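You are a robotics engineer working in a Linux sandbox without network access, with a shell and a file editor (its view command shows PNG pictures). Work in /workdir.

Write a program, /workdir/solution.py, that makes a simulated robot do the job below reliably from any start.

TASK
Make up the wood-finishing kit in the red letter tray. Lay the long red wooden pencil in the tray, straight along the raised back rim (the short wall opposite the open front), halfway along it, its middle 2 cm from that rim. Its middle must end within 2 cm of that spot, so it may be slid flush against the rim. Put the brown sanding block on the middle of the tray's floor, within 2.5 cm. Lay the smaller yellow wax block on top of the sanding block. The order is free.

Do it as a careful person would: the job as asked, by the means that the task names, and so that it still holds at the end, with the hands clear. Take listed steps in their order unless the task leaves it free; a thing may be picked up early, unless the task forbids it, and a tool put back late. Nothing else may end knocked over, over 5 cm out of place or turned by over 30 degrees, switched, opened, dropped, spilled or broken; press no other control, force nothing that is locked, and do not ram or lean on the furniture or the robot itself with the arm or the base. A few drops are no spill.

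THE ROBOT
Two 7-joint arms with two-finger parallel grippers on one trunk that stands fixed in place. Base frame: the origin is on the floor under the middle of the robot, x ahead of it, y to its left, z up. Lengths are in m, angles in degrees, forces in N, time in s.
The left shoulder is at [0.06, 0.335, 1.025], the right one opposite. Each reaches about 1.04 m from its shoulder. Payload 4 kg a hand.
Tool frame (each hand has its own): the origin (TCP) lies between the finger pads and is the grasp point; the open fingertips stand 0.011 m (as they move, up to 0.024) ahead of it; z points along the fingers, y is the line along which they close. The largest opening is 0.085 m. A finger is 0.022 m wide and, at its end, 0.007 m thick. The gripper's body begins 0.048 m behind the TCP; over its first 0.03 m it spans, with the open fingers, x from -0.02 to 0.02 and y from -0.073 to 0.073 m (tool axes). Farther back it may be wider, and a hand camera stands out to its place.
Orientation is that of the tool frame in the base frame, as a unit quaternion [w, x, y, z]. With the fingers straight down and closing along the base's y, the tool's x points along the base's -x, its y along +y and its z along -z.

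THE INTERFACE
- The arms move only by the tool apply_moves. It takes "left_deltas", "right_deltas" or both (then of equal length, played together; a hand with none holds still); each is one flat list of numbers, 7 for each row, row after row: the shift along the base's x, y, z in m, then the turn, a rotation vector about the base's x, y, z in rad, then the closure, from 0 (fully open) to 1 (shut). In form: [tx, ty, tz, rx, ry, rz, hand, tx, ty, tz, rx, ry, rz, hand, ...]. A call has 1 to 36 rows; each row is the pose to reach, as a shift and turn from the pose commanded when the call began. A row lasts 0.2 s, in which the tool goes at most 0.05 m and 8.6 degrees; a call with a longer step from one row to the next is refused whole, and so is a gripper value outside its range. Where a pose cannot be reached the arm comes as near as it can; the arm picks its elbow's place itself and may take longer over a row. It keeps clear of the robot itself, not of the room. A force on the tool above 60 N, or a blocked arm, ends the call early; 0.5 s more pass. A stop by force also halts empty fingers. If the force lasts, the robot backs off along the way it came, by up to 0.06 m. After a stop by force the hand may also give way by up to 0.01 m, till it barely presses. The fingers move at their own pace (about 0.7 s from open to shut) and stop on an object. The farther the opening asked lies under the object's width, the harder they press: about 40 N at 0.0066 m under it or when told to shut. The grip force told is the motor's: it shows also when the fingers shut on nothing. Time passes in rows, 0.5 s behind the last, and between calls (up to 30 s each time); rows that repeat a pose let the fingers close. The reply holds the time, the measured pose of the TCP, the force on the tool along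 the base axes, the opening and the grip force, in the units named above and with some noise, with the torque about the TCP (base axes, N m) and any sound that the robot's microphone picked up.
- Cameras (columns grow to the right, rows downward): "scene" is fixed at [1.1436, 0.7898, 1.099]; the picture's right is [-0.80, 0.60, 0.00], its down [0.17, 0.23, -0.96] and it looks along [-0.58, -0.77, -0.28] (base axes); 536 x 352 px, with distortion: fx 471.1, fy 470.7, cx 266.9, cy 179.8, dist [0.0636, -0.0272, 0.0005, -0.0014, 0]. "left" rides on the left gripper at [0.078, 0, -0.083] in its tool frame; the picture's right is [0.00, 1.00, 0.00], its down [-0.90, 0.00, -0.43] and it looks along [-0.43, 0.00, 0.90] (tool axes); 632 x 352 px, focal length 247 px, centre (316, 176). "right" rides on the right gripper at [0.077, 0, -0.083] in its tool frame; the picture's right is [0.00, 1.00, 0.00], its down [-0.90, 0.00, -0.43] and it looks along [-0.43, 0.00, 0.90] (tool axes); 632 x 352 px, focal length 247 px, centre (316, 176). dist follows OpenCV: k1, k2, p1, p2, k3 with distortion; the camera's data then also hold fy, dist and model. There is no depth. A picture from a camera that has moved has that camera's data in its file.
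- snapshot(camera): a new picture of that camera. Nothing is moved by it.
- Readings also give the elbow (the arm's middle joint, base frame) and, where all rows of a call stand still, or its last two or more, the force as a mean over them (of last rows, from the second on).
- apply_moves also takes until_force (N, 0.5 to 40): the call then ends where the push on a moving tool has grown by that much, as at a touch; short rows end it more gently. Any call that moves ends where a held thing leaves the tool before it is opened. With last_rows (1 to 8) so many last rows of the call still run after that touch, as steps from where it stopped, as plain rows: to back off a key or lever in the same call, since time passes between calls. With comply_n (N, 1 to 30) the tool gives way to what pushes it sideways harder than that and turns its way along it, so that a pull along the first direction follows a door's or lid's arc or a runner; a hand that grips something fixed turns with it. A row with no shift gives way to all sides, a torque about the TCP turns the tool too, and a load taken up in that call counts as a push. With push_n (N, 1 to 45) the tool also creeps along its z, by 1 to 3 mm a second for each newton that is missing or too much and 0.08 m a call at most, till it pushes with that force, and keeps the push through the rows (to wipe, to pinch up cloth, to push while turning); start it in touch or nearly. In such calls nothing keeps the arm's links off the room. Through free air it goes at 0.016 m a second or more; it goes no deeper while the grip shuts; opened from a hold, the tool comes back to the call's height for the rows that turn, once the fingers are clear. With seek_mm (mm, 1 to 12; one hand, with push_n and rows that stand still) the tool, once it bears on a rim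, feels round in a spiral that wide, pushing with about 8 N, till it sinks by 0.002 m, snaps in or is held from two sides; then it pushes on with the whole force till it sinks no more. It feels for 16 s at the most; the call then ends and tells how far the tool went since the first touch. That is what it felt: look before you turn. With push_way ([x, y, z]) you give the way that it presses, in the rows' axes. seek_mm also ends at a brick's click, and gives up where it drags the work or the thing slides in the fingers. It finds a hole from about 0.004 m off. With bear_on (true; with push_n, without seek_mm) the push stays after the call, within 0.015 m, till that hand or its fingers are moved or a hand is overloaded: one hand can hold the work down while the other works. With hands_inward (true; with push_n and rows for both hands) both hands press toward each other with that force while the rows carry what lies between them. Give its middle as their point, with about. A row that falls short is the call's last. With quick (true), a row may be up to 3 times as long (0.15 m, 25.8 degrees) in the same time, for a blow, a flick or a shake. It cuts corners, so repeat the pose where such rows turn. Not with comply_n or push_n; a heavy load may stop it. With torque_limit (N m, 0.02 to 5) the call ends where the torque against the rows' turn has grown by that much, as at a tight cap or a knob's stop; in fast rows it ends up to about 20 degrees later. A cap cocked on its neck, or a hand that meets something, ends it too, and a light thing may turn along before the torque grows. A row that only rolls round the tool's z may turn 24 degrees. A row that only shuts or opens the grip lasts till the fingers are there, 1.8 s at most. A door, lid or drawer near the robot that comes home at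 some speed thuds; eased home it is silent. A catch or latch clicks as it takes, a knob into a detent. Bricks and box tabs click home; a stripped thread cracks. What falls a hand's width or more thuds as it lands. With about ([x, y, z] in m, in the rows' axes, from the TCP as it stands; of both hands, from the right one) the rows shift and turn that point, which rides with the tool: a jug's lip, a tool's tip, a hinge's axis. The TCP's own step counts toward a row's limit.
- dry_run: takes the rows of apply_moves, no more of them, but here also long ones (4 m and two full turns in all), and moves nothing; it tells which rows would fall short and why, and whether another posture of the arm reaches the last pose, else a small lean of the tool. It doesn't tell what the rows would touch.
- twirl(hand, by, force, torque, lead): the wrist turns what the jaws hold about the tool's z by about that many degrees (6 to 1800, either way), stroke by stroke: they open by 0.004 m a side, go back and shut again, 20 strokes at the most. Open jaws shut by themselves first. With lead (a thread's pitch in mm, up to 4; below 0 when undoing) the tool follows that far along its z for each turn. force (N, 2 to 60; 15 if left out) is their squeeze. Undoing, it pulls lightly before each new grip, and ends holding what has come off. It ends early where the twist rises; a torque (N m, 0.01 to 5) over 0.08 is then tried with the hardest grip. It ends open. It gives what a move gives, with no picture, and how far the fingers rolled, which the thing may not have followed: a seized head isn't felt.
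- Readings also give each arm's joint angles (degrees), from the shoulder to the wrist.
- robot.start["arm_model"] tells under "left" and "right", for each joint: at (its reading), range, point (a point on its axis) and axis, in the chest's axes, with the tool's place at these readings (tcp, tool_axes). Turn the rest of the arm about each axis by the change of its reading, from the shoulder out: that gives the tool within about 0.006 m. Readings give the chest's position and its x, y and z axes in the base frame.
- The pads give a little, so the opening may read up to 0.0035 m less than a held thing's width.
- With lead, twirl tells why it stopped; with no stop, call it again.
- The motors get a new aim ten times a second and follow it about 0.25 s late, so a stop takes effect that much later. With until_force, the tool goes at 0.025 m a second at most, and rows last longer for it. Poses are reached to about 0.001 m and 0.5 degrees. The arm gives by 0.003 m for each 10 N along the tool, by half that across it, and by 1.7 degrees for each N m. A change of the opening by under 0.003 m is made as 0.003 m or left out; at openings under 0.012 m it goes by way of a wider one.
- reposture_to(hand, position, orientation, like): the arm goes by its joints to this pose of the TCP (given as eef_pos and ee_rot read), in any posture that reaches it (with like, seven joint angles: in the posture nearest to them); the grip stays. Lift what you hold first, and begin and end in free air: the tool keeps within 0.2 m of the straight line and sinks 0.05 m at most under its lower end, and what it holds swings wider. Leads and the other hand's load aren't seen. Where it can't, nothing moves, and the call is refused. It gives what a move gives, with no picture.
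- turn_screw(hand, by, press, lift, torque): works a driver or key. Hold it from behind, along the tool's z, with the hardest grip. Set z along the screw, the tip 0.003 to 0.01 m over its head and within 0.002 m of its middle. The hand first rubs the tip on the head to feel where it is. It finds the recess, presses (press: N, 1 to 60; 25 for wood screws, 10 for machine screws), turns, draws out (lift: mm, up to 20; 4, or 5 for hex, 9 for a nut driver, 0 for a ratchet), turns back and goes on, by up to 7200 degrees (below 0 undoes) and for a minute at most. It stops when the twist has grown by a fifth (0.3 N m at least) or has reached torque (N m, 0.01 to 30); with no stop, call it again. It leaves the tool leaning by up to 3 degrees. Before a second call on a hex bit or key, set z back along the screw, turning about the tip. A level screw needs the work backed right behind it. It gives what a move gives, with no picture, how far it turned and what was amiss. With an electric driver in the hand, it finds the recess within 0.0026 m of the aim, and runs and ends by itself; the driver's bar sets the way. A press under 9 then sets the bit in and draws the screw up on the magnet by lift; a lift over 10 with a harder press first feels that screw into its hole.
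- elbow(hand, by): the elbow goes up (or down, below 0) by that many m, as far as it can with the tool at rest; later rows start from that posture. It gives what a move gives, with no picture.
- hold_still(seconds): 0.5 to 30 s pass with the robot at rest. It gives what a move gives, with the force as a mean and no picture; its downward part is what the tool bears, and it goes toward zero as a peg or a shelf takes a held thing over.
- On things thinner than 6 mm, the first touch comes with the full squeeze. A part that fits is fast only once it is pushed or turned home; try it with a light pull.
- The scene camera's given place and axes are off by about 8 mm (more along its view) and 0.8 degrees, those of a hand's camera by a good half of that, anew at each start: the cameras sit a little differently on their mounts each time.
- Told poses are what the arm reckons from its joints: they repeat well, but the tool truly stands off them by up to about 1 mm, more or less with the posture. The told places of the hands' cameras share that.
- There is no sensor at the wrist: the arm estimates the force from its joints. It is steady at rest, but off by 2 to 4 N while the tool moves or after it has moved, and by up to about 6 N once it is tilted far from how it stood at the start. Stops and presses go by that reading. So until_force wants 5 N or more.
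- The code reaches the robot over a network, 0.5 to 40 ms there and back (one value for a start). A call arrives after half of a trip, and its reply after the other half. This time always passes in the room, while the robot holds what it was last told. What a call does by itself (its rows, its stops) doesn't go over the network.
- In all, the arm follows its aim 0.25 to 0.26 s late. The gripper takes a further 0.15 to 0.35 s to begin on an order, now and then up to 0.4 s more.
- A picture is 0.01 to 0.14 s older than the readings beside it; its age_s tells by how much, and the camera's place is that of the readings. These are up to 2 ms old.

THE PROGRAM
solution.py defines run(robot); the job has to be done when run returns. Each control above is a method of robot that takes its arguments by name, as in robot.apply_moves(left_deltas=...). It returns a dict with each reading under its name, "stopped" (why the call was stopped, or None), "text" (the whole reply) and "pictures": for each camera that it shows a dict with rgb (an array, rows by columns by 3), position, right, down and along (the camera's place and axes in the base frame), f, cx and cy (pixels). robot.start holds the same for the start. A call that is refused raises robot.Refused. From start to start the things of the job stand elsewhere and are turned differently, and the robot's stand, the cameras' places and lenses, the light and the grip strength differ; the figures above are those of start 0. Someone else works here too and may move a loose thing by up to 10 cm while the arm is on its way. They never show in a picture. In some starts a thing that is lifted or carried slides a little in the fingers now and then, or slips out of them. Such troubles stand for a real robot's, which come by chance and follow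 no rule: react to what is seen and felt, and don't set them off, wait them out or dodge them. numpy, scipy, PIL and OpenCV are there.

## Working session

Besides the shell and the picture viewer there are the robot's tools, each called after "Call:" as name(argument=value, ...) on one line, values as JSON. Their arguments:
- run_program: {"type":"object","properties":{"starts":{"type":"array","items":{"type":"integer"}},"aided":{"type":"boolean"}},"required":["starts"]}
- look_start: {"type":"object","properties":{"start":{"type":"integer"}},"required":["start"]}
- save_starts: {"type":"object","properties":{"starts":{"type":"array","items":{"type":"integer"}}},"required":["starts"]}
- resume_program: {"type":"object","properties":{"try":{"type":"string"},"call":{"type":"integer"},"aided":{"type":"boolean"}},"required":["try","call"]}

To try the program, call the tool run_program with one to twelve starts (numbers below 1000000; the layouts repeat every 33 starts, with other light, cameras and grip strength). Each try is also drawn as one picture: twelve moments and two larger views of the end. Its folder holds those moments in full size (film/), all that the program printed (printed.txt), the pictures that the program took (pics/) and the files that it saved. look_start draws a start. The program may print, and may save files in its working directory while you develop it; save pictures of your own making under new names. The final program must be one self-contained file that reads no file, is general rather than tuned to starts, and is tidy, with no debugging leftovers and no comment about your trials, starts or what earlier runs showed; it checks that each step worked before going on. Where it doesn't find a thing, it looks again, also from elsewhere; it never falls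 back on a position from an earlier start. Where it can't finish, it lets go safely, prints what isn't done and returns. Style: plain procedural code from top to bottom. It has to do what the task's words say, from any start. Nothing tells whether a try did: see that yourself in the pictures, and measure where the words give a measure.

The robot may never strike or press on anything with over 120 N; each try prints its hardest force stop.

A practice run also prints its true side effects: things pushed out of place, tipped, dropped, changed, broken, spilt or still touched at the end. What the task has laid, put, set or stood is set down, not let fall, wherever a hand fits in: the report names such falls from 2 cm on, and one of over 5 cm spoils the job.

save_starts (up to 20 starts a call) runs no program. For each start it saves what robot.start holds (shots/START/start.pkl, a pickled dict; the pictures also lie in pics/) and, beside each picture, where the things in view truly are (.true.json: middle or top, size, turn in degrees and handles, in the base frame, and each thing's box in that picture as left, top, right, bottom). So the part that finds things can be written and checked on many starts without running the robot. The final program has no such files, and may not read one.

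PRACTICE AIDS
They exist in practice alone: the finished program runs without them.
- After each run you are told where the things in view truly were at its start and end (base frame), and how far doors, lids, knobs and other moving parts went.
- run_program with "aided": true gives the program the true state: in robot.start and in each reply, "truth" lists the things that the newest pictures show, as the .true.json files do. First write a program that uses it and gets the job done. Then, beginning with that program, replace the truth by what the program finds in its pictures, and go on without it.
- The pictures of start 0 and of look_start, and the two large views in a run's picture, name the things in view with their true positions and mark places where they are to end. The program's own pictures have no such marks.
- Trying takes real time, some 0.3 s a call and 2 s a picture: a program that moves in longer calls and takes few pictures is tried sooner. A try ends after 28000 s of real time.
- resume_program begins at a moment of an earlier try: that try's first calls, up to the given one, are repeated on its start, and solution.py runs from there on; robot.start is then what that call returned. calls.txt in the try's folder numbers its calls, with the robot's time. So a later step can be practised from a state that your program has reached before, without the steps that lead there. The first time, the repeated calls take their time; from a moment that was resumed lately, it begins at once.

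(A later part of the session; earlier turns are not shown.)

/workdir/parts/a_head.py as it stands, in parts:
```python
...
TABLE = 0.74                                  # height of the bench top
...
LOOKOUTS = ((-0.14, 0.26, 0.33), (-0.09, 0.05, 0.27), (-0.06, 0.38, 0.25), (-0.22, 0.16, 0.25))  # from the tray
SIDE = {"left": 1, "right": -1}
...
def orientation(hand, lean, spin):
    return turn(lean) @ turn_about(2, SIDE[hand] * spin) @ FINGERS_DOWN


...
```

```bash
cd /workdir && cat parts/b1_cam.py parts/b2_fit.py
```

```text
# ---------------------------------------------------------------- cameras

def project(view, points):
    local = (points - view["position"]) @ view["axes"]
    flat = local[..., :2] / np.maximum(local[..., 2:], 0.01)
    square = np.minimum(np.sum(flat ** 2, axis=-1, keepdims=True), 1.0)
    return flat * (1 + view["dist"][0] * square + view["dist"][1] * square ** 2) * view["focal"] + view["centre"]


def rays(view, pixels):
    flat = (np.asarray(pixels, float) - view["centre"]) / view["focal"]
    square = np.sum(flat ** 2, axis=-1, keepdims=True)
    flat = flat / (1 + view["dist"][0] * square + view["dist"][1] * square ** 2)
    return np.concatenate([flat, np.ones_like(square)], axis=-1) @ view["axes"].T


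def on_level(view, pixels, height):
    """Where the pixels' lines of sight meet a level plane."""
    ways = rays(view, pixels)
    return view["position"] + ways * (height - view["position"][2]) / np.minimum(ways[..., 2:], -0.01)


def sample(image, pixels):
    if image.ndim == 3:
        return np.stack([sample(image[..., channel], pixels) for channel in range(image.shape[2])], axis=-1)
    return map_coordinates(image, [pixels[..., 1], pixels[..., 0]], output=float, order=1, mode="nearest")


def in_picture(view, pixels, margin=2):
    return np.all((pixels > margin) & (pixels < np.array(view["rgb"].shape[1::-1]) - 1 - margin), axis=-1)


def pad_edges():
    """Points just on the dark and just on the light side of the open pads' edges, in the tool frame."""
    edges = [((-0.007, 0.0426, 0.011), (0.007, 0.0426, 0.011), (0, -1, 0)),
             ((-0.011, 0.0426, 0.007), (-0.011, 0.0426, -0.025), (-0.5, -0.9, 0)),
             ((0.011, 0.0437, 0.007), (0.011, 0.0437, -0.025), (0.5, 0.9, 0)),
             ((-0.009, 0.0426, -0.0265), (0.009, 0.0426, -0.0265), (0, -0.7, 0)),
             ((0.011, 0.0445, -0.0265), (0.011, 0.0480, -0.0265), (1, 0, 0))]
    dark, light = [], []
    for (start, end, across), sign in itertools.product(edges, (1, -1)):
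        line, step = np.linspace(start, end, 10), 0.0005 * np.array(across)
        dark.append((line - step) * [1, sign, 1])
        light.append((line + step) * [1, sign, 1])
    return np.array([np.concatenate(dark), np.concatenate(light)])


def calibrate(job, hand):
    """Finds how the hand's camera sits on its mount from where it sees the open finger pads."""
    camera = job["cameras"][hand]
    told, edges = camera["told"], pad_edges()
    shade = np.mean(camera["finger pictures"], axis=0)

    def contrast(image, offsets, twist):
        view = dict(told, axes=told["axes"] @ turn(twist))
        values = sample(image, project(view, edges - offsets[..., None, None, :]))
        return np.tanh(2 * (values[..., 1, :] - values[..., 0, :])).mean(axis=-1)

    steps = np.arange(-12, 13) * 0.001
    grid = np.array(list(itertools.product(steps, steps, 2 * steps))) @ told["axes"].T
    rough = grid[np.argmax(contrast(cv2.GaussianBlur(shade, (0, 0), 1.5), grid, np.zeros(3)))]
    sharp = cv2.GaussianBlur(shade, (0, 0), 0.7)
    start = np.r_[rough * 1000, 0, 0, 0]
    best = minimize(lambda x: 0.002 * x[3:] @ x[3:] - contrast(sharp, x[:3] / 1000, x[3:] / 200), start,
                    method="Nelder-Mead", options={"initial_simplex": start + 0.5 * np.eye(7, 6), "xatol": 0.01}).x
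    camera["error"] = (best[:3] / 1000 @ told["axes"], turn(best[3:] / 200))


def make_view(job, name, picture):
    """A picture with its colour cast taken out and its camera's place corrected."""
    camera = job["cameras"].setdefault(name, {"finger pictures": [], "casts": [], "tilt": (0, 0)})
    view = {"camera": name, "position": np.array(picture["position"]),
            "axes": np.array([picture["right"], picture["down"], picture["along"]]).T,
            "focal": np.array([picture["f"], picture.get("fy", picture["f"])]),
            "centre": np.array([picture["cx"], picture["cy"]]) - 0.5, "dist": picture.get("dist", (0, 0))}
    rgb = np.asarray(picture["rgb"], np.float32)
    view["fingers"] = np.zeros(rgb.shape[:2], np.uint8)
    if name in SIDE:
        position, axes = tool_pose(job, name)
        if len(camera["finger pictures"]) < 2 and grip_width(job, name) > OPEN - 0.0007:
            camera["finger pictures"].append(np.log(rgb.max(axis=2) + 10))
            camera["told"] = dict(view, position=(view["position"] - position) @ axes, axes=axes.T @ view["axes"])
            calibrate(job, name)
        if "error" in camera:
            offset, twist = camera["error"]
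            view["position"], view["axes"] = view["position"] + view["axes"] @ offset, view["axes"] @ twist
            view = tilted_view(view, camera["tilt"])
        spheres = hand_spheres(grip_width(job, name))
        points = position + spheres[:, :3] @ axes.T
        depths = (points - view["position"]) @ view["axes"][:, 2]
        for pixel, depth, radius in zip(project(view, points), depths, spheres[:, 3]):
            if radius < 0.01 and depth > 0.03:
                cv2.circle(view["fingers"], np.round(pixel).astype(int), int(view["focal"][0] * radius / depth) + 3, 1, -1)
    smooth = cv2.GaussianBlur(rgb, (0, 0), 0.7)
    whiteness = smooth.min(axis=2) * (smooth.max(axis=2) < 250)
    if len(camera["casts"]) < 3:
        bench = np.median(smooth[whiteness >= np.percentile(whiteness, 92)], axis=0)
        camera["casts"].append(bench / bench.mean())
    view["rgb"] = smooth / np.median(camera["casts"], axis=0).astype(np.float32) / 255
    hue, view["saturation"], view["value"] = cv2.split(cv2.cvtColor(view["rgb"], cv2.COLOR_RGB2HSV))
    view["hue"] = (hue + 180) % 360 - 180
    return view


def look(job, name):
    return make_view(job, name, job["robot"].snapshot(camera=name)["pictures"][name])


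# ---------------------------------------------------------------- finding the tray and the blocks

def disc(size):
    size = int(size) // 2 * 2 + 1
    return cv2.getStructuringElement(cv2.MORPH_ELLIPSE, (size, size))


def colour_mask(view, name):
    """The pixels that have the colour of the tray or of a block."""
    if name in view:
        return view[name]
    hue, saturation, value = view["hue"], view["saturation"], view["value"]
    if name == "tray":
        mask = (hue > -14) & (hue < 14) & (saturation > 0.25) & (saturation * value > 0.13)
    else:
        mask = (hue > 18) & (hue < 62) & (saturation > 0.3) & (saturation * value > 0.11)
        weight = mask.astype(np.float32)
        waxy = weight * np.clip(hue - np.interp(saturation, (0.4, 0.5, 0.85, 0.95), (42, 35.5, 37.5, 34)), -4, 4)
        mask &= (cv2.GaussianBlur(waxy, (0, 0), 1.5) > 0) == (name == WAX)
    mask = cv2.morphologyEx(mask.astype(np.uint8), cv2.MORPH_CLOSE, disc(3))
    view[name] = cv2.morphologyEx(mask, cv2.MORPH_OPEN, disc(3 if name == "tray" else 5))
    return view[name]


def patches(mask):
    contours = cv2.findContours(mask, cv2.RETR_EXTERNAL, cv2.CHAIN_APPROX_NONE)[0]
    return [contour[:, 0].astype(np.float32) for contour in contours if cv2.contourArea(contour) > 80]


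def silhouette(view, boxes, grow=0):
    mask = np.zeros(view["hue"].shape, np.uint8)
    for box in boxes:
        hull = cv2.convexHull(np.round(project(view, corners(box))).astype(np.int32))
        cv2.fillConvexPoly(mask, hull, 1)
    return cv2.dilate(mask, disc(2 * grow + 1)) > 0


def hidden(view, points, boxes):
    """Which of the points lie behind one of the boxes."""
    result = np.zeros(points.shape[:-1], bool)
    for middle, axes, size in boxes:
        eye, ways = (view["position"] - middle) @ axes, (points - view["position"]) @ axes + 1e-12
        ends = np.array([(-size / 2 - eye) / ways, (size / 2 - eye) / ways])
        enter, leave = ends.min(axis=0).max(axis=-1), ends.max(axis=0).min(axis=-1)
        result |= (enter < leave) & (enter < 1) & (leave > 0)
    return result


def outline(view, patch, count, height=TABLE, screens=(), covers=()):
    """Edge points of a patch, and which are its own rather than the edge of something in front of it."""
    pick = np.linspace(0, len(patch) - 1, count).astype(int)
    tangent = (np.roll(patch, -3, axis=0) - np.roll(patch, 3, axis=0))[pick]
    outward = tangent[:, ::-1] * [-1, 1] / (np.linalg.norm(tangent, axis=1, keepdims=True) + 1e-6)
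    steps = np.arange(-3.0, 3.6, 0.5)
    across = sample(view["rgb"], patch[pick, None] + steps[:, None] * outward[:, None])
    change = np.linalg.norm(across[:, 2:] - across[:, :-2], axis=2) ** 6 + 1e-20
    points = patch[pick] + outward * (change @ steps[1:-1] / change.sum(axis=1))[:, None]
    beyond = points + 3 * outward
    own = in_picture(view, beyond) & (sample(view["value"], beyond) > 0.22)
    own &= ~hidden(view, on_level(view, beyond, height), screens)
    for mask in (view["fingers"], *covers):
        own &= sample(mask, beyond) < 0.3
    return {"view": view, "points": points, "own": own}


def beyond_box(view, points, box):
    """How far, in pixels, each point lies outside a box's silhouette."""
    pixels = project(view, corners(box))
    hull = pixels[cv2.convexHull(pixels.astype(np.float32), returnPoints=False)[:, 0]]
    sides = np.roll(hull, -1, axis=0) - hull
    normals = sides[:, ::-1] * [1, -1] / np.linalg.norm(sides, axis=1, keepdims=True)
    return (points @ normals.T - np.sum(hull * normals, axis=1)).max(axis=1)


def outline_errors(outlines, boxes):
    """How far, in mm, each edge point lies off the boxes' silhouette. Of a lone box, only the lit top may show."""
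    errors = []
    for edge in outlines:
        view = edge["view"]
        error = np.min([beyond_box(view, edge["points"], box) for box in boxes], axis=0)
        if len(boxes) == 1:
            off_top = beyond_box(view, edge["points"], top_face(boxes[0]))
            error = np.where(edge["own"] & (np.abs(off_top) < np.abs(error)), off_top, error)
        depth = max((boxes[0][0] - view["position"]) @ view["axes"][:, 2], 0.1)
        errors.append(np.where(edge["own"], error, np.maximum(error, 0)) * 1000 * depth / view["focal"][0])
    return np.concatenate(errors)


def fit_outlines(outlines, pose, boxes_at, shifts, pivots):
    """Shifts and turns a pose in the given directions till it suits the outlines. Returns misfit (mm) and pose."""
    def pose_at(x):
        return pose[0] + x[:len(shifts)] @ shifts / 1000, turn(x[len(shifts):] @ pivots / 50) @ pose[1]

    x = np.zeros(len(shifts) + len(pivots))
    for scale in (6.0, 1.5):
        result = least_squares(lambda x: outline_errors(outlines, boxes_at(pose_at(x))), x, loss="cauchy",
                               f_scale=scale, x_scale=5.0, max_nfev=20, ftol=1e-3)
        x = result.x
    own = sum(edge["own"].sum() for edge in outlines)
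    return np.minimum(np.abs(result.fun), 10).sum() / max(own, 1), pose_at(x)


def within_reach(point):
    return 0.3 < point[0] < 1.0 and abs(point[1]) < 0.7


def footprint(view, patch, height):
    """Middle, area and long direction of a patch taken as lying level."""
    points = on_level(view, patch, height)[:, :2].astype(np.float32)
    middle, sides, angle = cv2.minAreaRect(points)
    return np.array([*middle, height]), cv2.contourArea(points), angle + 90 * (sides[1] > sides[0])


def tray_outlines(views):
    """The outline of the largest red patch on the bench, in each view that shows one."""
    outlines = []
    for view in views:
        mask = cv2.morphologyEx(colour_mask(view, "tray"), cv2.MORPH_CLOSE, disc(5))
        cv2.fillPoly(mask, [patch.astype(np.int32) for patch in patches(mask)], 1)
        found = [(patch, *footprint(view, patch, TABLE + TRAY[2] / 2))
                 for patch in patches(cv2.morphologyEx(mask, cv2.MORPH_OPEN, disc(9)))]
        found = [item for item in found if within_reach(item[1]) and 0.03 < item[2] < 0.3]
        if found:
            patch, middle, _, angle = max(found, key=lambda item: item[2])
            edge = outline(view, patch, 160, covers=[colour_mask(view, name) for name in (SANDER, WAX)])
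            outlines.append(dict(edge, middle=np.array([*middle[:2], TABLE]), angle=angle))
    return outlines


def find_tray(views):
    """The tray's pose, or None. Its open front shows as a notch in its outline."""
    outlines = tray_outlines(views)
    if not outlines:
        return None
    starts = [(edge["middle"], turn_about(2, edge["angle"] + spin)) for edge in outlines for spin in (0, 90)]
    fits = [fit_outlines(outlines, pose, tray_boxes, np.eye(3)[:2], UP[None]) for pose in starts]
    position, axes = min(fits, key=lambda fit: fit[0])[1]
    starts = [(position + axes[:, 0] * along, turn_about(2, spin) @ axes)
              for along in (-0.015, 0.015) for spin in (0, 180)]
    fits += [fit_outlines(outlines, pose, tray_boxes, np.eye(3)[:2], UP[None]) for pose in starts]
    misfit, pose = min(fits, key=lambda fit: fit[0])
    DBG.append(('tray',misfit,min(f[0] for f in fits if f[1][1][:,0]@pose[1][:,0]<0.5)))
    return pose if misfit < 4 else None


def tilted_view(view, tilt):
    """The view with its hand camera tilted about the finger pads, which so keep their place in the picture."""
    twist = turn([*tilt, 0])
    pads = np.array([0.0, 0.035, 0.105])
    return dict(view, position=view["position"] + view["axes"] @ (pads - twist @ pads), axes=view["axes"] @ twist)


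def align_cameras(job, views):
    """Finds what tilt the hands' cameras still have, as the one at which their views of the tray agree."""
    tray, outlines = job["tray"], tray_outlines(views)

    def errors(x):
        tilts = dict(zip(SIDE, x[3:].reshape(2, 2) / 200))
        edges = [dict(edge, view=tilted_view(edge["view"], tilts[edge["view"]["camera"]])) for edge in outlines]
        pose = (tray[0] + [x[0] / 1000, x[1] / 1000, 0], turn_about(2, x[2]) @ tray[1])
        return np.concatenate([outline_errors(edges, tray_boxes(pose)), np.repeat(0.5 * x[3:], 16)])

    tilts = least_squares(errors, np.zeros(7), loss="cauchy", f_scale=2.0, x_scale=3.0).x[3:].reshape(2, 2) / 200
    for hand, tilt in zip(SIDE, tilts):
        job["cameras"][hand]["tilt"] = tilt


def block_boxes(name):
    """The box that stands for a block's outline; its rounded edges make it look a little smaller."""
    return lambda pose: [(*pose, SIZE[name] - 0.0018)]


def block_outline(job, name, view, patch, height):
    covers = [colour_mask(view, WAX)] if name == SANDER else []
    screens = tray_boxes(job["tray"])[1:]
    if name == WAX and job["things"][SANDER] is not None and height < job["things"][SANDER][0][2]:
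        screens.append((*job["things"][SANDER], SIZE[SANDER]))
    return outline(view, patch, 70, height, screens, covers)


def outlines_near(job, name, views, pose):
    """In each view, the outline of the block-coloured patch that lies about this pose."""
    outlines = []
    for view in views:
        near = silhouette(view, [(*pose, SIZE[name] + 0.03)]).astype(np.uint8)
        found = [patch for patch in patches(colour_mask(view, name)) if sample(near, patch).mean() > 0.3]
        if found:
            edge = block_outline(job, name, view, max(found, key=cv2.contourArea), pose[0][2] - SIZE[name][2] / 2)
            if edge["own"].mean() > 0.25:
                outlines.append(edge)
    return outlines


def resting_poses(job, name, view, patch):
    """Level poses that a patch may show: flat, on edge or on end, or flat on the other block."""
    middle, _, angle = footprint(view, patch, TABLE + SIZE[name][2] / 2)
    ground = ground_height(job["tray"], middle)
    faces = [(np.eye(3), ground), (turn_about(0, 90), ground), (turn_about(1, 90), ground)]
    if name == WAX and job["things"][SANDER] is not None:
        below = job["things"][SANDER][0]
        if np.linalg.norm(below - middle) < 0.09:
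            faces.insert(0, (np.eye(3), below[2] + SIZE[SANDER][2] / 2))
    for (axes, base), spin in itertools.product(faces, (0, 90)):
        yield footprint(view, patch, base + np.abs(axes[2]) @ SIZE[name] / 2)[0], turn_about(2, angle + spin) @ axes


def face_up(pose):
    return pose if pose[1][2, 2] >= 0 else (pose[0], pose[1] @ turn_about(0, 180))


def block_doubt(job, name, views, outlines, pose):
    """What speaks against a pose: no block's colour on its top, few edges in sight, or no way to rest like that."""
    middle, axes, size = top_face((*pose, SIZE[name]))
    points, misses = corners((middle, axes, 0.6 * size)), [0.0]
    for view in views:
        pixels = project(view, points)
        in_sight = in_picture(view, pixels) & (sample(view["fingers"], pixels) == 0)
        in_sight &= ~hidden(view, points, tray_boxes(job["tray"]))
        misses += list(1 - sample(colour_mask(view, SANDER) | colour_mask(view, WAX), pixels)[in_sight])
    cut_off = max(0.0, 0.8 - sum(edge["own"].mean() for edge in outlines))
    sunk = max(0.0, TABLE - 0.003 - corners((*pose, SIZE[name]))[:, 2].min())
    overhang = max(0.0, -0.01 - on_map(job["inside edge"], pose[0])[0])
    return 6 * np.mean(misses) + 4 * cut_off + 100 * sunk + 200 * overhang + 0.3 * (not lies_flat(pose))


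def fit_block(job, name, views, view, patch):
    """Misfit and pose of the block that a patch shows. It is taken as tilted only if no level pose suits."""
    boxes_at, best = block_boxes(name), (np.inf, None)
    for start in resting_poses(job, name, view, patch):
        outlines = outlines_near(job, name, views, start)
        if outlines:
            misfit, pose = fit_outlines(outlines, start, boxes_at, np.eye(3)[:2], UP[None])
            best = min(best, (misfit + block_doubt(job, name, views, outlines, pose), pose), key=lambda fit: fit[0])
        if best[0] < 0.7:
            return best
    outlines = outlines_near(job, name, views, best[1]) if 1.0 < best[0] < 10 else []
    if len(outlines) > 1:
        middle, _, angle = footprint(view, patch, TABLE + 0.035)
        for axis, degrees in ((0, 30), (0, -30), (1, 30), (1, -30), (0, 60), (0, -60)):
            start = (middle, turn_about(2, angle) @ turn_about(axis, degrees))
            misfit, pose = fit_outlines(outlines, start, boxes_at, np.eye(3), np.eye(3))
            tilt = np.degrees(np.arccos(min(1.0, np.abs(pose[1][2]).max())))
            if tilt > 10:
                misfit = 1.4 * misfit + 0.8 * (tilt < 19) + block_doubt(job, name, views, outlines, pose)
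                best = min(best, (misfit, face_up(pose)), key=lambda fit: fit[0])
    return best


def find_block(job, name, views):
    """A block's pose, or None."""
    found = []
    for view in views:
        for patch in patches(colour_mask(view, name)):
            middle, area, _ = footprint(view, cv2.convexHull(patch)[:, 0], TABLE + SIZE[name][2])
            share = area / SIZE[name][:2].prod()
            if within_reach(middle) and on_map(job["inside edge"], middle) > -0.012 and 0.25 < share < 4:
                found.append((abs(np.log(share / 1.1)), view, patch))
    best = (np.inf, None)
    for _, view, patch in sorted(found, key=lambda item: item[0])[:6]:
        if best[0] > 1.5 or beyond_box(view, patch, (*best[1], SIZE[name])).max() > 4:
            best = min(best, fit_block(job, name, views, view, patch), key=lambda fit: fit[0])
    DBG.append((name,best[0]))
    return best[1] if best[0] < 3.2 else None


def close_block(job, name, view, pose):
    """A block's pose made more exact by a close view, or None if that doesn't show it there."""
    outlines = outlines_near(job, name, [view], pose)
    if not outlines:
        return None
    misfit, pose = fit_outlines(outlines, pose, block_boxes(name), np.eye(3)[:2], UP[None])
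    DBG.append((name,misfit))
    return pose if misfit < 2.8 else None
```

```bash
cd /workdir && cat parts/b3_pencil.py parts/b4_bench.py; cat ed.py rtest.py; ls runs | tail -30
```

```text
# ---------------------------------------------------------------- finding the pencil
# On the bench its red barrel shows; in the red tray only its wooden tip and its steel ferrule do.
# Its x runs toward the tip. PARTS tells where each part lies along it, and how much it counts.

PARTS = {"tip": (np.array([0.076, 0.081]), 1.0),
         "ferrule": (np.array([-0.074, -0.067]), 1.0),
         "barrel": (np.r_[-0.083, np.linspace(-0.06, 0.07, 11)], 2.5)}


def pencil_cues(job, view, depth):
    """For each part of the pencil, an image that is bright where a narrow spot of its colour stands out."""
    red, green, blue = cv2.split(view["rgb"] / (view["rgb"].sum(axis=2, keepdims=True) + 0.08))
    width = view["focal"][0] * SIZE[PENCIL][1] / depth
    blocks = colour_mask(view, SANDER) | colour_mask(view, WAX)
    blocks = cv2.dilate(cv2.morphologyEx(blocks, cv2.MORPH_OPEN, disc(1.3 * width + 3)), disc(0.7 * width + 7))
    free = (blocks == 0) & (view["fingers"] == 0) & (view["value"] > 0.16)
    walls = tray_boxes(job["tray"])[1:]
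    slots = silhouette(view, [(middle + UP * 0.003, axes, size - [0.02, 0, 0.024])
                              for middle, axes, size in walls[:2]], 1)
    bench = cv2.morphologyEx((view["saturation"] < 0.2).astype(np.uint8), cv2.MORPH_OPEN, disc(1.6 * width + 6))
    bench = cv2.dilate(bench, disc(1.6 * width + 6)) > 0
    cues = {}
    for part, colour, usual, barred in (("tip", green - blue, 0.07, slots), ("ferrule", blue, 0.1, slots | bench),
                                        ("barrel", red - green, 0.2, silhouette(view, walls, 3))):
        contrast = cv2.morphologyEx(np.clip(colour, 0, 0.32 if part == "ferrule" else 1),
                                    cv2.MORPH_TOPHAT, disc(1.6 * width + 6))
        cues[part] = cv2.GaussianBlur(contrast / usual * (free & ~barred), (0, 0), 0.2 * width)
    return cues


def pencil_score(sights, middles, ways):
    """How well the pictures bear out pencils with these middles and directions."""
    score = 0
    for part, (places, weight) in PARTS.items():
        points = middles[..., None, :] + places[:, None] * ways[..., None, :]
        signs = []
        for view, cues in sights:
            pixels = project(view, points)
            signs.append(np.tanh(np.maximum(sample(cues[part], pixels) - 0.15, 0)) * in_picture(view, pixels, 0))
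        score = score + weight * (0.6 * np.max(signs, axis=0) + 0.4 * np.mean(signs, axis=0)).mean(axis=-1)
    return score


def pencil_way(azimuth, slope):
    azimuth, slope = np.radians(azimuth), np.radians(slope)
    return np.stack([np.cos(azimuth) * np.cos(slope), np.sin(azimuth) * np.cos(slope),
                     np.sin(slope) * np.ones_like(azimuth)], axis=-1)


def pencil_height(base, slope, place=0.0):
    """Height of a place along a pencil whose lower end rests at the height `base`."""
    rise = np.sin(np.radians(slope))
    return base + SIZE[PENCIL][2] / 2 + abs(rise) * SIZE[PENCIL][0] / 2 + rise * place


def prop_gap(job, middles, ways):
    """How far pencils are from resting on a wall or a block."""
    points = middles[..., None, :] + np.linspace(-0.086, 0.086, 44)[:, None] * ways[..., None, :]
    gaps = np.min([box_distance(points, box) for box in obstacles(job, PENCIL)], axis=0)
    return np.abs(gaps.min(axis=-1) - SIZE[PENCIL][2] / 2)


def brightest_spots(view, image, count):
    rows, columns = np.nonzero((image > 0.45) & (image == cv2.dilate(image, np.ones((15, 15), np.uint8))))
    spots = [(columns[i], rows[i]) for i in np.argsort(-image[rows, columns])]
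    return [spot for spot in spots if within_reach(on_level(view, spot, TABLE))][:count]


def pencil_guesses(job, sights, rests):
    """Pencils through the pictures' likeliest spots: score, middle, azimuth, slope and base of each."""
    azimuths, guesses = np.arange(0, 360, 1.5), []
    for (view, cues), (part, places) in itertools.product(
            sights, (("tip", [0.079]), ("ferrule", [-0.07]), ("barrel", [-0.03, 0.04]))):
        for spot, place, (slope, base) in itertools.product(brightest_spots(view, cues[part], 3), places, rests):
            ways = pencil_way(azimuths, slope)
            middles = on_level(view, spot, pencil_height(base, slope, place)) - place * ways
            scores = pencil_score(sights, middles, ways)
            best = np.argmax(scores)
            propped = slope != 0 or base > TABLE + FLOOR
            doubt = 25 * prop_gap(job, middles[best], ways[best]) if propped else 0
            guesses.append((scores[best] - doubt, middles[best], azimuths[best], slope, base))
    return sorted(guesses, key=lambda guess: -guess[0])


def refine_pencil(job, sights, middle, azimuth, slope, base):
    """Score and pose of the best pencil near a guess."""
    propped = slope != 0 or base > TABLE + FLOOR
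    if base <= TABLE + FLOOR:
        base = ground_height(job["tray"], middle - np.sign(slope) * pencil_way(azimuth, slope) * SIZE[PENCIL][0] / 2)

    def pose_at(x):
        tilt = slope + x[3:].sum()
        return (np.array([*(middle[:2] + x[:2] / 1000), pencil_height(base, tilt)]),
                turn_about(2, azimuth + x[2]) @ turn_about(1, -tilt))

    def loss(x):
        position, axes = pose_at(x)
        doubt = 0.15 + 25 * prop_gap(job, position, axes[:, 0]) if propped else 0
        return doubt - pencil_score(sights, position, axes[:, 0])

    slides = np.zeros((41, 4 if slope else 3))
    slides[:, :2] = np.linspace(-40, 40, 41)[:, None] * pencil_way(azimuth, 0)[:2]
    start = min(slides, key=loss)
    simplex = start + 2 * np.eye(len(start) + 1, len(start))
    result = minimize(loss, start, method="Nelder-Mead",
                      options={"initial_simplex": simplex, "xatol": 0.1, "fatol": 0.003})
    return -result.fun, pose_at(result.x)


def find_pencil(job, views):
    """The pencil's pose, lying or leaning, or None."""
    sights = [(view, pencil_cues(job, view, view["position"][2] - TABLE)) for view in views]
    tops = {round(corners(box)[:, 2].max(), 3) for box in obstacles(job, PENCIL)}
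    lying = [(0, TABLE + FLOOR / 2)]
    propped = [(slope, TABLE + FLOOR / 2) for slope in range(-56, 57, 7) if slope] + [(0, top) for top in tops]
    best = (0, None)
    for rests in (lying, propped):
        for guess in pencil_guesses(job, sights, rests)[:4]:
            best = max(best, refine_pencil(job, sights, *guess[1:]), key=lambda fit: fit[0])
    DBG.append((PENCIL,best[0]))
    return best[1] if best[0] > 1.1 else None


def close_pencil(job, view, pose):
    """The pencil's pose made more exact by a close view, or None if that doesn't show it there."""
    middle, way = pose[0], pose[1][:, 0]
    sights = [(view, pencil_cues(job, view, (middle - view["position"]) @ view["axes"][:, 2]))]
    slope = round(np.degrees(np.arcsin(way[2])), 1)
    score, pose = refine_pencil(job, sights, middle, heading(way), slope, middle[2] - pencil_height(0, slope) - 1e-4)
    DBG.append((PENCIL,score))
    return pose if score > 1.1 else None


# ---------------------------------------------------------------- mapping the bench

CELL = 0.005
MAP = np.stack(np.meshgrid(np.arange(0.25, 1.15, CELL), np.arange(-0.8, 0.8, CELL), TABLE), axis=-1)[:, :, 0]


def on_map(image, points):
    return sample(image, np.atleast_2d((points - MAP[0, 0])[..., :2]) / CELL)


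def distance_inside(mask):
    return cv2.distanceTransform(mask.astype(np.uint8), cv2.DIST_L2, 5) * CELL


def bare_bench(view):
    """The pixels of the plain, white areas."""
    shade = cv2.GaussianBlur(np.log(view["value"] + 0.05), (0, 0), 1.2)
    plain = (cv2.morphologyEx(shade, cv2.MORPH_GRADIENT, disc(3)) < 0.06) & (view["saturation"] < 0.2)
    count, labels = cv2.connectedComponents(plain.astype(np.uint8), connectivity=4)
    areas = np.bincount(labels.ravel(), minlength=count)
    values = np.bincount(labels.ravel(), view["value"].ravel(), count) / np.maximum(areas, 1) * (areas > 300)
    return (plain & (values > 0.8 * values.max())[labels]).astype(np.uint8)


def map_bench(job, views):
    """Maps how far each spot lies inside the bench's edge, and which spots something covers."""
    bare, seen = np.zeros((2, *MAP.shape[:2]), bool)
    for view in views:
        pixels = project(view, MAP)
        screened = silhouette(view, tray_boxes(job["tray"]), 7) | cv2.dilate(view["fingers"], disc(13))
        visible = in_picture(view, pixels) & (sample(screened, pixels) == 0)
        bare |= visible & (sample(bare_bench(view), pixels) > 0.5)
        seen |= visible
    joined = bare | (~seen & over_tray(job["tray"], MAP, 0.08))
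    labels = cv2.connectedComponents(cv2.morphologyEx(joined.astype(np.uint8), cv2.MORPH_OPEN, disc(5)))[1]
    bare &= labels == np.median(labels[over_tray(job["tray"], MAP)])
    bench = np.zeros(bare.shape, np.uint8)
    rectangle = cv2.boxPoints(cv2.minAreaRect(cv2.findNonZero((bare | over_tray(job["tray"], MAP, -0.05)).astype(np.uint8))))
    cv2.fillConvexPoly(bench, np.round(rectangle).astype(np.int32), 1)
    job["inside edge"] = distance_inside(bench) - distance_inside(bench == 0)
    job["covered"] = seen & ~bare & (job["inside edge"] > 0.015)


def map_clutter(job, views):
    """Maps how far each spot lies from the things that are no part of the kit."""
    kit = [(*pose, SIZE[name] + 0.024) for name, pose in job["things"].items() if pose is not None]
    clutter = job["covered"] & ~np.any([hidden(view, MAP, kit) for view in views], axis=0)
    job["clear"] = distance_inside(cv2.morphologyEx(clutter.astype(np.uint8), cv2.MORPH_OPEN, disc(3)) == 0)

def sub(p,*pairs):
    p='/workdir/parts/'+p; s=open(p).read()
    for a,b in zip(pairs[::2],pairs[1::2]):
        if isinstance(a,tuple):
            i=s.index(a[0]); j=s.index(a[1],i) if a[1] else len(s); s=s[:i]+b+s[j:]
        else:
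            assert s.count(a)==1,(s.count(a),a); s=s.replace(a,b)
    open(p,'w').write(s)
import lib as L, time, sys, pickle
from lib import *
from data import *
from multiprocessing import Pool
def one(arg):
    d,*sel=arg.split(':'); out=[]; n_s=0; M=[]
    E=views(L,d); log=pickle.load(open(d+'/log.pkl','rb'))
    for i,e in enumerate(log):
        for n in e.get('notes',[]):
            if n[0]!='survey' or (sel and str(i) not in sel): continue
            ES=[x for x in E if n[1]<=x['i']<=i]
            if ES[-1]['T']['tray']['top'][2]>0.746: continue
            for k in sorted({2,min(len(ES),4)}):
                V=[x['view'] for x in ES[:k]]; T=ES[-1]['T']; job={'tray':None,'things':dict(n[4])}; DBG.clear(); locate(job,V); n_s+=1
                m={x[0]:x[1] for x in DBG}; s=''
                for nm,p in dict(job['things'],tray=job['tray']).items():
                    t=T[nm]; c=np.array(t.get('centre',t.get('top')))-[0,0,0.004*(nm=='tray')]; yaw=t['yaw']+90*(nm=='tray')
                    tl=t.get('tilt',0); ts=f"(true z{(c[2]-.74)*1000:.0f} t{tl})"
                    if p is None: s+=f' !{nm[0]} NONE m{m.get(nm,0):.1f}'+ts; continue
                    da=abs((heading(p[1][:,0])-yaw+90)%180-90); M.append((nm,m[nm],np.linalg.norm(p[0]-c)*1000))
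                    dt=0 if nm in(PENCIL,'tray') else abs(line_angle(p[1][:,2],UP)-min(tl,180-tl))
                    if np.linalg.norm(p[0]-c)>0.006 or da>4 or dt>6 or sel: s+=f" !{nm[0]} err{np.round((p[0]-c)*1000).astype(int)} a{da:.0f} t{line_angle(p[1][:,2],UP):.0f} m{m.get(nm,0):.1f}"+ts
                if s: out.append(f"{d}:{i} v{[x['i'] for x in ES[:k]]}"+s)
    return out,n_s,M
if __name__=='__main__':
    N=0; MM=[]
    for out,n,M in Pool(2).imap(one,sys.argv[1:]):
        N+=n; MM+=M
        for o in out: print(o,flush=True)
    print(N,'locates')
    for nm in (*SIZE,'tray'):
        a=np.array([x[1:] for x in MM if x[0]==nm]); print(nm,'misfit',np.round(np.percentile(a[:,0],[0,5,50,95,100]),1),'err',np.round(np.percentile(a[:,1],[50,95]),1))
003_start11
004_start0
005_start1
005_start11
005_start2
005_start23
005_start27
005_start28
006_start30
006_start6
007_start6
008_start34
008_start35
008_start44
008_start56
009_start36
009_start37
009_start38
009_start39
009_start40
009_start41
010_start42
010_start43
010_start45
010_start46
010_start47
010_start48
010_start49
010_start50
```

```bash
cd /workdir && cat parts/a_head.py > solution.py && cat >> solution.py <<'E'

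def run(robot):
    job={"robot":robot,"readings":robot.start}
    for hand in SIDE:
        print(hand, robot.start[hand+"_joint angles"])
        position=np.array([0.7,0,TABLE])+np.array(LOOKOUTS[0])*[1,SIDE[hand],1]
        x,y,z,w=Rotation.from_matrix(orientation(hand, np.radians([0, -35, 0]), 180)).as_quat()
        try:
            r=robot.reposture_to(hand=hand,position=position.tolist(),orientation=[w,x,y,z],like=[9, 14, -1, 97, 10, 36, -17])
            print('  ->',r['time'],r['stopped'],r[hand+"_joint angles"],r[hand+"_eef_pos"], r[hand+"_grip_width"])
        except robot.Refused as e:
            print('  refused',e)
E
```

```text
(no output)
```

Call:
run_program(starts=[43,50,78,68,75,90,26,76,8,12], aided=true)

```text
start 43: the program ran to its end; ended at 16 s after 2 calls; force stops 0; side effects: none; picture: runs/013_start43/film.png
truly, at the start (base frame, m): pencil middle [0.674, 0.385, 0.744], turned -90.0 degrees; offcut tray top [0.71, 0.03, 0.744], turned -90.0 degrees; sanding block middle [0.623, -0.203, 0.755], turned -90.0 degrees; beeswax block middle [0.743, 0.444, 0.751], turned 77.0 degrees; letter tray middle [0.71, 0.03, 0.772], turned -90.0 degrees
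truly, at the end (base frame, m): pencil middle [0.674, 0.385, 0.744], turned -90.0 degrees; offcut tray top [0.71, 0.03, 0.744], turned -90.0 degrees; sanding block middle [0.623, -0.203, 0.755], turned -90.0 degrees; beeswax block middle [0.743, 0.444, 0.751], turned 77.0 degrees; letter tray middle [0.71, 0.03, 0.772], turned -90.0 degrees; grey spacer middle [0.838, 0.234, 0.748], turned -90.0 degrees
left [22.5, 21.1, 43.1, 86.3, -14.6, 78.3, -158.3]
  -> 7.6 None [4.9, 5.7, -7.6, 106.7, 13.6, 34.0, -21.3] [0.5606, 0.2601, 1.0703] 0.0851
right [21.1, 28.2, -21.5, 82.5, 10.6, 71.2, 136.3]
  -> 16.2 None [4.0, 5.7, -8.8, 106.8, 14.3, 34.0, -21.7] [0.5603, -0.2598, 1.0704] 0.0851

start 50: the program ran to its end; ended at 17 s after 2 calls; force stops 0; side effects: none; picture: runs/013_start50/film.png
truly, at the start (base frame, m): pencil middle [0.738, 0.25, 0.744], turned -90.0 degrees; offcut tray top [0.76, -0.02, 0.744], turned -90.0 degrees; sanding block middle [0.634, -0.314, 0.755], turned -90.0 degrees; beeswax block middle [0.689, 0.408, 0.751], turned 14.0 degrees
truly, at the end (base frame, m): pencil middle [0.738, 0.25, 0.744], turned -90.0 degrees; offcut tray top [0.76, -0.02, 0.744], turned -90.0 degrees; sanding block middle [0.634, -0.314, 0.755], turned -90.0 degrees; beeswax block middle [0.689, 0.408, 0.751], turned 14.0 degrees; letter tray middle [0.76, -0.02, 0.772], turned -90.0 degrees
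left [136.0, -44.0, 79.2, 85.6, 44.0, 100.6, 129.2]
  -> 8.3 None [3.0, 5.8, -9.8, 106.7, 14.5, 34.2, -22.2] [0.5597, 0.2601, 1.0697] 0.0852
right [0.9, 21.3, -38.5, 84.8, 13.4, 78.5, 139.9]
  -> 17.2 None [6.6, 5.7, -6.1, 106.7, 13.9, 34.2, -21.7] [0.5601, -0.2599, 1.0702] 0.0852

start 78: the program ran to its end; ended at 16 s after 2 calls; force stops 0; side effects: none; picture: runs/013_start78/film.png
truly, at the start (base frame, m): pencil middle [0.573, 0.349, 0.744], turned -90.0 degrees; offcut tray top [0.71, 0.03, 0.744], turned -90.0 degrees; sanding block middle [0.685, -0.241, 0.755], turned -90.0 degrees; beeswax block middle [0.74, 0.268, 0.751], turned 118.0 degrees; grey spacer middle [0.838, 0.233, 0.748], turned -90.0 degrees; letter tray middle [0.71, 0.03, 0.772], turned -90.0 degrees
truly, at the end (base frame, m): pencil middle [0.573, 0.349, 0.744], turned -90.0 degrees; offcut tray top [0.71, 0.03, 0.744], turned -90.0 degrees; sanding block middle [0.685, -0.241, 0.755], turned -90.0 degrees; beeswax block middle [0.74, 0.268, 0.751], turned 118.0 degrees; letter tray middle [0.71, 0.03, 0.772], turned -90.0 degrees; grey spacer middle [0.838, 0.233, 0.748], turned -90.0 degrees
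left [35.2, 29.9, 61.7, 89.0, -26.7, 77.2, -150.7]
  -> 7.2 None [4.6, 5.7, -8.3, 106.7, 14.7, 34.2, -22.5] [0.5603, 0.2599, 1.0707] 0.0851
right [9.7, 20.6, -28.6, 79.7, 9.8, 82.1, 141.9]
  -> 16.1 None [7.7, 5.7, -4.8, 106.7, 13.8, 34.1, -21.3] [0.5604, -0.2603, 1.07] 0.0851

start 68: the program ran to its end; ended at 17 s after 2 calls; force stops 0; side effects: none; picture: runs/013_start68/film.png
truly, at the start (base frame, m): pencil middle [0.638, 0.365, 0.744], turned -90.0 degrees; offcut tray top [0.76, -0.02, 0.744], turned -90.0 degrees; sanding block middle [0.577, -0.273, 0.755], turned -90.0 degrees; beeswax block middle [0.721, 0.17, 0.751], turned -94.0 degrees
truly, at the end (base frame, m): pencil middle [0.638, 0.365, 0.744], turned -90.0 degrees; offcut tray top [0.76, -0.02, 0.744], turned -90.0 degrees; sanding block middle [0.577, -0.273, 0.755], turned -90.0 degrees; beeswax block middle [0.721, 0.17, 0.751], turned -94.0 degrees; letter tray middle [0.76, -0.02, 0.772], turned -90.0 degrees
left [139.5, -44.9, 82.0, 85.9, 45.0, 98.6, 127.7]
  -> 8.2 None [7.8, 5.7, -4.8, 106.6, 13.6, 34.3, -21.2] [0.5601, 0.2596, 1.0702] 0.085
right [6.7, 19.4, -30.9, 78.8, 9.8, 84.4, 142.9]
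  -> 17.2 None [7.6, 5.5, -4.9, 107.2, 13.8, 33.6, -21.8] [0.5599, -0.2595, 1.0695] 0.085

start 75: the program ran to its end; ended at 18 s after 2 calls; force stops 0; side effects: none; picture: runs/013_start75/film.png
truly, at the start (base frame, m): pencil middle [0.612, 0.411, 0.744], turned -90.0 degrees; offcut tray top [0.71, 0.03, 0.744], turned -90.0 degrees; sanding block middle [0.706, -0.168, 0.755], turned -90.0 degrees; beeswax block middle [0.711, 0.371, 0.751], turned -136.0 degrees; letter tray middle [0.71, 0.03, 0.772], turned -90.0 degrees
truly, at the end (base frame, m): pencil middle [0.612, 0.411, 0.744], turned -90.0 degrees; offcut tray top [0.71, 0.03, 0.744], turned -90.0 degrees; sanding block middle [0.706, -0.168, 0.755], turned -90.0 degrees; beeswax block middle [0.711, 0.371, 0.751], turned -136.0 degrees; letter tray middle [0.71, 0.03, 0.772], turned -90.0 degrees; grey spacer middle [0.838, 0.233, 0.748], turned -90.0 degrees
left [120.7, -42.2, 73.4, 93.4, 40.8, 98.5, 134.5]
  -> 8.6 None [3.7, 5.6, -9.0, 107.0, 14.4, 33.7, -21.8] [0.5597, 0.2604, 1.0697] 0.0851
right [23.2, 23.7, -16.4, 74.0, 6.6, 83.2, 140.9]
  -> 17.5 None [3.7, 5.7, -9.2, 106.7, 14.8, 34.3, -22.4] [0.5601, -0.2602, 1.0705] 0.0851

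start 90: the program ran to its end; ended at 16 s after 2 calls; force stops 0; side effects: none; picture: runs/013_start90/film.png
truly, at the start (base frame, m): pencil middle [0.605, 0.368, 0.744], turned -90.0 degrees; offcut tray top [0.66, -0.02, 0.744], turned -90.0 degrees; sanding block middle [0.532, -0.299, 0.755], turned -90.0 degrees; beeswax block middle [0.677, 0.306, 0.751], turned -7.0 degrees; grey spacer middle [0.788, 0.184, 0.748], turned -90.0 degrees; engraved slate coaster middle [0.844, 0.564, 0.743], turned -79.0 degrees; bubble wrap sleeve middle [0.849, 0.566, 0.74], its own corners [[0.774, 0.622, 0.74], [0.788, 0.495, 0.74], [0.923, 0.51, 0.74], [0.91, 0.637, 0.74]], 100% lying open; metal card middle [0.819, 0.141, 0.743], turned -90.0 degrees; letter tray middle [0.66, -0.02, 0.772], turned -90.0 degrees
truly, at the end (base frame, m): pencil middle [0.605, 0.368, 0.744], turned -90.0 degrees; offcut tray top [0.66, -0.02, 0.744], turned -90.0 degrees; sanding block middle [0.532, -0.299, 0.755], turned -90.0 degrees; beeswax block middle [0.677, 0.306, 0.751], turned -7.0 degrees; grey spacer middle [0.788, 0.184, 0.748], turned -90.0 degrees; letter tray middle [0.66, -0.02, 0.772], turned -90.0 degrees; metal card middle [0.819, 0.141, 0.743], turned -90.0 degrees; grey spacer middle [0.847, 0.184, 0.748], turned -90.0 degrees
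left [20.2, 33.2, 43.9, 80.7, -23.1, 75.2, -155.1]
  -> 7.4 None [7.4, 5.5, -4.9, 106.9, 13.2, 33.9, -21.0] [0.5599, 0.2604, 1.0705] 0.0853
right [-9.9, 17.1, -45.3, 84.9, 12.2, 83.0, 144.4]
  -> 16.4 None [2.3, 5.8, -10.5, 106.6, 14.1, 34.3, -21.5] [0.5599, -0.2596, 1.0699] 0.0853

start 26: the program ran to its end; ended at 17 s after 2 calls; force stops 0; side effects: none; picture: runs/013_start26/film.png
truly, at the start (base frame, m): pencil middle [0.623, 0.442, 0.744], turned -90.0 degrees; offcut tray top [0.71, 0.03, 0.744], turned -90.0 degrees; sanding block middle [0.733, -0.166, 0.755], turned -90.0 degrees; beeswax block middle [0.579, 0.289, 0.751], turned 61.0 degrees; letter tray middle [0.71, 0.03, 0.772], turned -90.0 degrees
truly, at the end (base frame, m): pencil middle [0.623, 0.442, 0.744], turned -90.0 degrees; offcut tray top [0.71, 0.03, 0.744], turned -90.0 degrees; sanding block middle [0.733, -0.166, 0.755], turned -90.0 degrees; beeswax block middle [0.579, 0.289, 0.751], turned 61.0 degrees; letter tray middle [0.71, 0.03, 0.772], turned -90.0 degrees; grey spacer middle [0.838, 0.234, 0.748], turned -90.0 degrees
left [132.4, -45.0, 78.9, 91.3, 44.4, 96.9, 128.8]
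  -> 8.3 None [3.6, 5.7, -9.4, 106.9, 15.1, 33.9, -22.8] [0.5601, 0.2599, 1.0702] 0.0851
right [7.8, 35.3, -34.1, 69.2, 19.2, 80.9, 140.2]
  -> 17.2 None [6.9, 5.6, -5.7, 106.9, 14.0, 33.9, -21.6] [0.5602, -0.26, 1.07] 0.0851

start 76: the program ran to its end; ended at 17 s after 2 calls; force stops 0; side effects: none; picture: runs/013_start76/film.png
truly, at the start (base frame, m): pencil middle [0.674, 0.385, 0.744], turned -90.0 degrees; offcut tray top [0.71, 0.03, 0.744], turned -90.0 degrees; sanding block middle [0.623, -0.203, 0.755], turned -90.0 degrees; beeswax block middle [0.743, 0.444, 0.751], turned 77.0 degrees; letter tray middle [0.71, 0.03, 0.772], turned -90.0 degrees
truly, at the end (base frame, m): pencil middle [0.674, 0.385, 0.744], turned -90.0 degrees; offcut tray top [0.71, 0.03, 0.744], turned -90.0 degrees; sanding block middle [0.623, -0.203, 0.755], turned -90.0 degrees; beeswax block middle [0.743, 0.444, 0.751], turned 77.0 degrees; letter tray middle [0.71, 0.03, 0.772], turned -90.0 degrees; grey spacer middle [0.838, 0.234, 0.748], turned -90.0 degrees
left [133.9, -45.3, 79.8, 90.8, 44.8, 96.6, 128.2]
  -> 8.3 None [7.7, 5.6, -4.8, 106.8, 13.7, 34.0, -21.5] [0.56, 0.2597, 1.0698] 0.085
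right [10.3, 35.8, -31.1, 68.8, 17.9, 79.9, 140.3]
  -> 17.1 None [5.6, 5.7, -7.3, 106.7, 14.7, 34.3, -22.5] [0.56, -0.2597, 1.0699] 0.085

start 8: the program ran to its end; ended at 16 s after 2 calls; force stops 0; side effects: none; picture: runs/013_start8/film.png
truly, at the start (base frame, m): pencil middle [0.629, 0.352, 0.744], turned -90.0 degrees; offcut tray top [0.66, -0.02, 0.744], turned -90.0 degrees; sanding block middle [0.587, -0.234, 0.755], turned -90.0 degrees; beeswax block middle [0.55, 0.331, 0.751], turned -118.0 degrees; letter tray middle [0.66, -0.02, 0.772], turned -90.0 degrees; grey spacer middle [0.788, 0.183, 0.748], turned -90.0 degrees
truly, at the end (base frame, m): pencil middle [0.629, 0.352, 0.744], turned -90.0 degrees; offcut tray top [0.66, -0.02, 0.744], turned -90.0 degrees; sanding block middle [0.587, -0.234, 0.755], turned -90.0 degrees; beeswax block middle [0.55, 0.331, 0.751], turned -118.0 degrees; grey spacer middle [0.788, 0.183, 0.748], turned -90.0 degrees; letter tray middle [0.66, -0.02, 0.772], turned -90.0 degrees; metal card middle [0.819, 0.141, 0.743], turned -90.0 degrees; grey spacer middle [0.847, 0.183, 0.748], turned -90.0 degrees
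left [42.3, 28.0, 66.0, 88.5, -25.8, 80.3, -154.3]
  -> 7.4 None [5.0, 5.7, -7.8, 106.9, 14.3, 33.8, -22.1] [0.5597, 0.2594, 1.0697] 0.0851
right [-0.5, 30.6, -36.7, 74.8, 18.0, 80.3, 144.8]
  -> 16.4 None [5.1, 5.7, -7.2, 106.9, 13.4, 33.8, -20.9] [0.5602, -0.2604, 1.0696] 0.0851

start 12: the program ran to its end; ended at 16 s after 2 calls; force stops 0; side effects: none; picture: runs/013_start12/film.png
truly, at the start (base frame, m): pencil middle [0.573, 0.349, 0.744], turned -90.0 degrees; offcut tray top [0.71, 0.03, 0.744], turned -90.0 degrees; sanding block middle [0.685, -0.241, 0.755], turned -90.0 degrees; beeswax block middle [0.74, 0.268, 0.751], turned 119.0 degrees; letter tray middle [0.71, 0.03, 0.772], turned -90.0 degrees; grey spacer middle [0.838, 0.234, 0.748], turned -90.0 degrees
truly, at the end (base frame, m): pencil middle [0.573, 0.349, 0.744], turned -90.0 degrees; offcut tray top [0.71, 0.03, 0.744], turned -90.0 degrees; sanding block middle [0.685, -0.241, 0.755], turned -90.0 degrees; beeswax block middle [0.74, 0.268, 0.751], turned 119.0 degrees; letter tray middle [0.71, 0.03, 0.772], turned -90.0 degrees; grey spacer middle [0.838, 0.234, 0.748], turned -90.0 degrees
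left [27.2, 26.9, 46.7, 89.4, -20.2, 72.4, -157.3]
  -> 7.5 None [6.2, 5.5, -6.2, 106.9, 13.2, 33.9, -20.8] [0.5596, 0.2598, 1.0699] 0.0851
right [-12.4, 32.4, -49.6, 83.0, 24.9, 76.0, 141.3]
  -> 16.4 None [2.1, 5.8, -10.8, 106.7, 14.8, 34.1, -22.1] [0.5597, -0.2605, 1.0701] 0.0851
```

```bash
cd /workdir && python tr.py runs/010_start42 | grep -v "slipped\|kit is" | cut -c1-220 | head -50; cat tr.py | head -60
```

```text
runs/010_start42
  18 TEST DROP
  28 survey(20)  P@[-95  48  38] y-93 t105
  28 plan None
  28 slide [-0.001 -0.025] ('l', 'press', 0)
  34 pencil: can't be grasped where it lies; slid it
  43 plan None
  43 slide [-0.002 -0.03 ] ('l', 'press', 0)
  43 slide [0.002 0.03 ] ('l', 'press', 0)
  49 pencil: can't be grasped where it lies; slid it
  58 survey(50)  P@[-94  56  39] y-94 t109 T@[709  39 740] y-2 t0
  58 plan None
  58 slide [-0.003 -0.035] ('l', 'press', 0)
  64 pencil: can't be grasped where it lies; slid it
  73 plan None
  73 slide [ 0.02  -0.002] ('l', 'press', 0)
  73 slide [-0.02   0.002] ('l', 'press', 0)
  79 pencil: can't be grasped where it lies; slid it
  88 survey(80)  P@[-110   56   39] y-91 t90
  88 plan None
  88 slide [ 0.02  -0.001] ('l', 'press', 0)
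  94 pencil: can't be grasped where it lies; slid it
  103 survey(95)  P@[-95  54  38] y-95 t72
  103 slide [ 0.02  -0.002] ('l', 'press', 0)
  103 slide [-0.02   0.002] ('l', 'press', 0)
  109 pencil: can't be grasped where it lies; slid it
  118 survey(110)  P@[-82  53  38] y-99 t81
  118 plan None
  118 slide [ 0.02  -0.003] ('l', 'press', 0)
  124 pencil: can't be grasped where it lies; slid it
  133 survey(125)  P@[-68  50  37] y-104 t70
  133 plan None
  133 slide [-0.006 -0.024] ('l', 'press', 0)
  139 pencil: can't be grasped where it lies; slid it
  148 survey(140)  P@[-67  40   8] y-107 t54
  158 TEST DROP
  168 survey(160)  P@[-58  25   8] y-101 t94
  181 pencil: set down
  184 survey(182)  P@[148  -9   8] y-92 t90
  191 TEST DROP
  201 survey(193)  S@[ -37 -205   15] y-135 t0
  208 TEST DROP
  218 survey(210)  S@[ -36 -199   15] y-137 t0
  228 sanding block: set down
  231 survey(229)  S@[ 1 -1 19] y179 t0
  238 TEST DROP
  248 survey(240)  W@[-40 105  29] y-12 t90
  248 plan None
  248 slide [0.022 0.103] ('l', 'press', 12)
  254 wax block: can't be grasped where it lies; slid it
import pickle,sys,numpy as np
from lib import line_angle,UP,heading,turn_about,SIZE
from data import NM
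def trace(d,full=True):
    log=pickle.load(open(d+'/log.pkl','rb')); T={}; last={}; rd=None
    for i,e in enumerate(log):
        for t in e.get('truth',[]):
            if t['name'] in NM: T[NM[t['name']]]=t
        if e['stopped'] and 'as was asked' not in e['stopped'] and 'left the tool' not in e['stopped']: print(' ',i,'STOP',e['stopped'][:100])
        for n in e['notes']:
            if n[0]=='print' and (full or 'set down' not in n[1] and 'slipped' not in n[1]): print(' ',i,n[1])
            if n[0]=='plan' and full:
                p=n[2]
                if not p or n[3]>6: print(' ',i,'plan',p and f"{p['hand'][0]} s{p['spin']} p{p['pitch']} o{p['offset']*1000:.0f} r{p['roll']} t{p['tip height']*1000:.0f} w{p['opening']*1000:.0f} c{n[3]:.1f}")
            if n[0]=='slide' and full:
                p=n[2]; print(' ',i,'slide',np.round(n[3][0][:2]*n[3][1],3),p and (p['hand'][0],p['manner'],round(line_angle(p['start'][1][:,2],UP))))
            if n[0]=='survey':
                s=''; m={x[0]:x[1] for x in n[3]}
                for k,p in n[2].items():
                    if k not in T: continue
                    t=T[k]; c=np.array(t.get('centre',t.get('top')))-[0,0,0.004*(k=='tray')]; yaw=t['yaw']+90*(k=='tray')
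                    o=np.array([*T['tray']['top'][:2],0.74]) if k!='tray' else 0
                    if full and k in last and np.linalg.norm(last[k]-c)>0.003: s+=f" {k[0].upper()}@{np.round((c-o)*1000).astype(int)} y{yaw:.0f} t{t.get('tilt',0)}"
                    last[k]=c
                    if p is None: s+=f' !{k[0]} NONE m{m.get(k,0):.1f}'; continue
                    da=abs((heading(p[1][:,0])-yaw+90)%180-90)
                    if np.linalg.norm(p[0]-c)>0.006 or da>4: s+=f" !{k[0]} err{np.round((p[0]-c)*1000).astype(int)} a{da:.0f} t{line_angle(p[1][:,2],UP):.0f} m{m.get(k,0):.1f}"
                if s: print(' ',i,f'survey({n[1]})',s)
    if 'tray' in T and all(k in T for k in SIZE):
        R=turn_about(2,T['tray']['yaw']+90); o=np.array(T['tray']['top']); c={k:np.array(T[k]['centre']) for k in SIZE}
        ep=np.linalg.norm((c['pencil']-o-R[:,0]*0.149)[:2]); a=abs((T['pencil']['yaw']-T['tray']['yaw']+90)%180-90); es=np.linalg.norm((c['sanding block']-o)[:2]); ew=c['wax block']-c['sanding block']
        ok=ep<0.02 and a<8 and es<0.025 and np.linalg.norm(ew[:2])<0.02 and abs(ew[2]-0.026)<0.002 and c['pencil'][2]<0.75 and c['sanding block'][2]<0.761
        print('  =>','OK' if ok else 'FAIL',f'P {ep*1000:.0f} {a:.0f} S {es*1000:.0f} W {np.linalg.norm(ew[:2])*1000:.0f}')
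if __name__=='__main__':
    for d in sys.argv[1:]:
        if d!='-q': print(d); trace(d,'-q' not in sys.argv)
```

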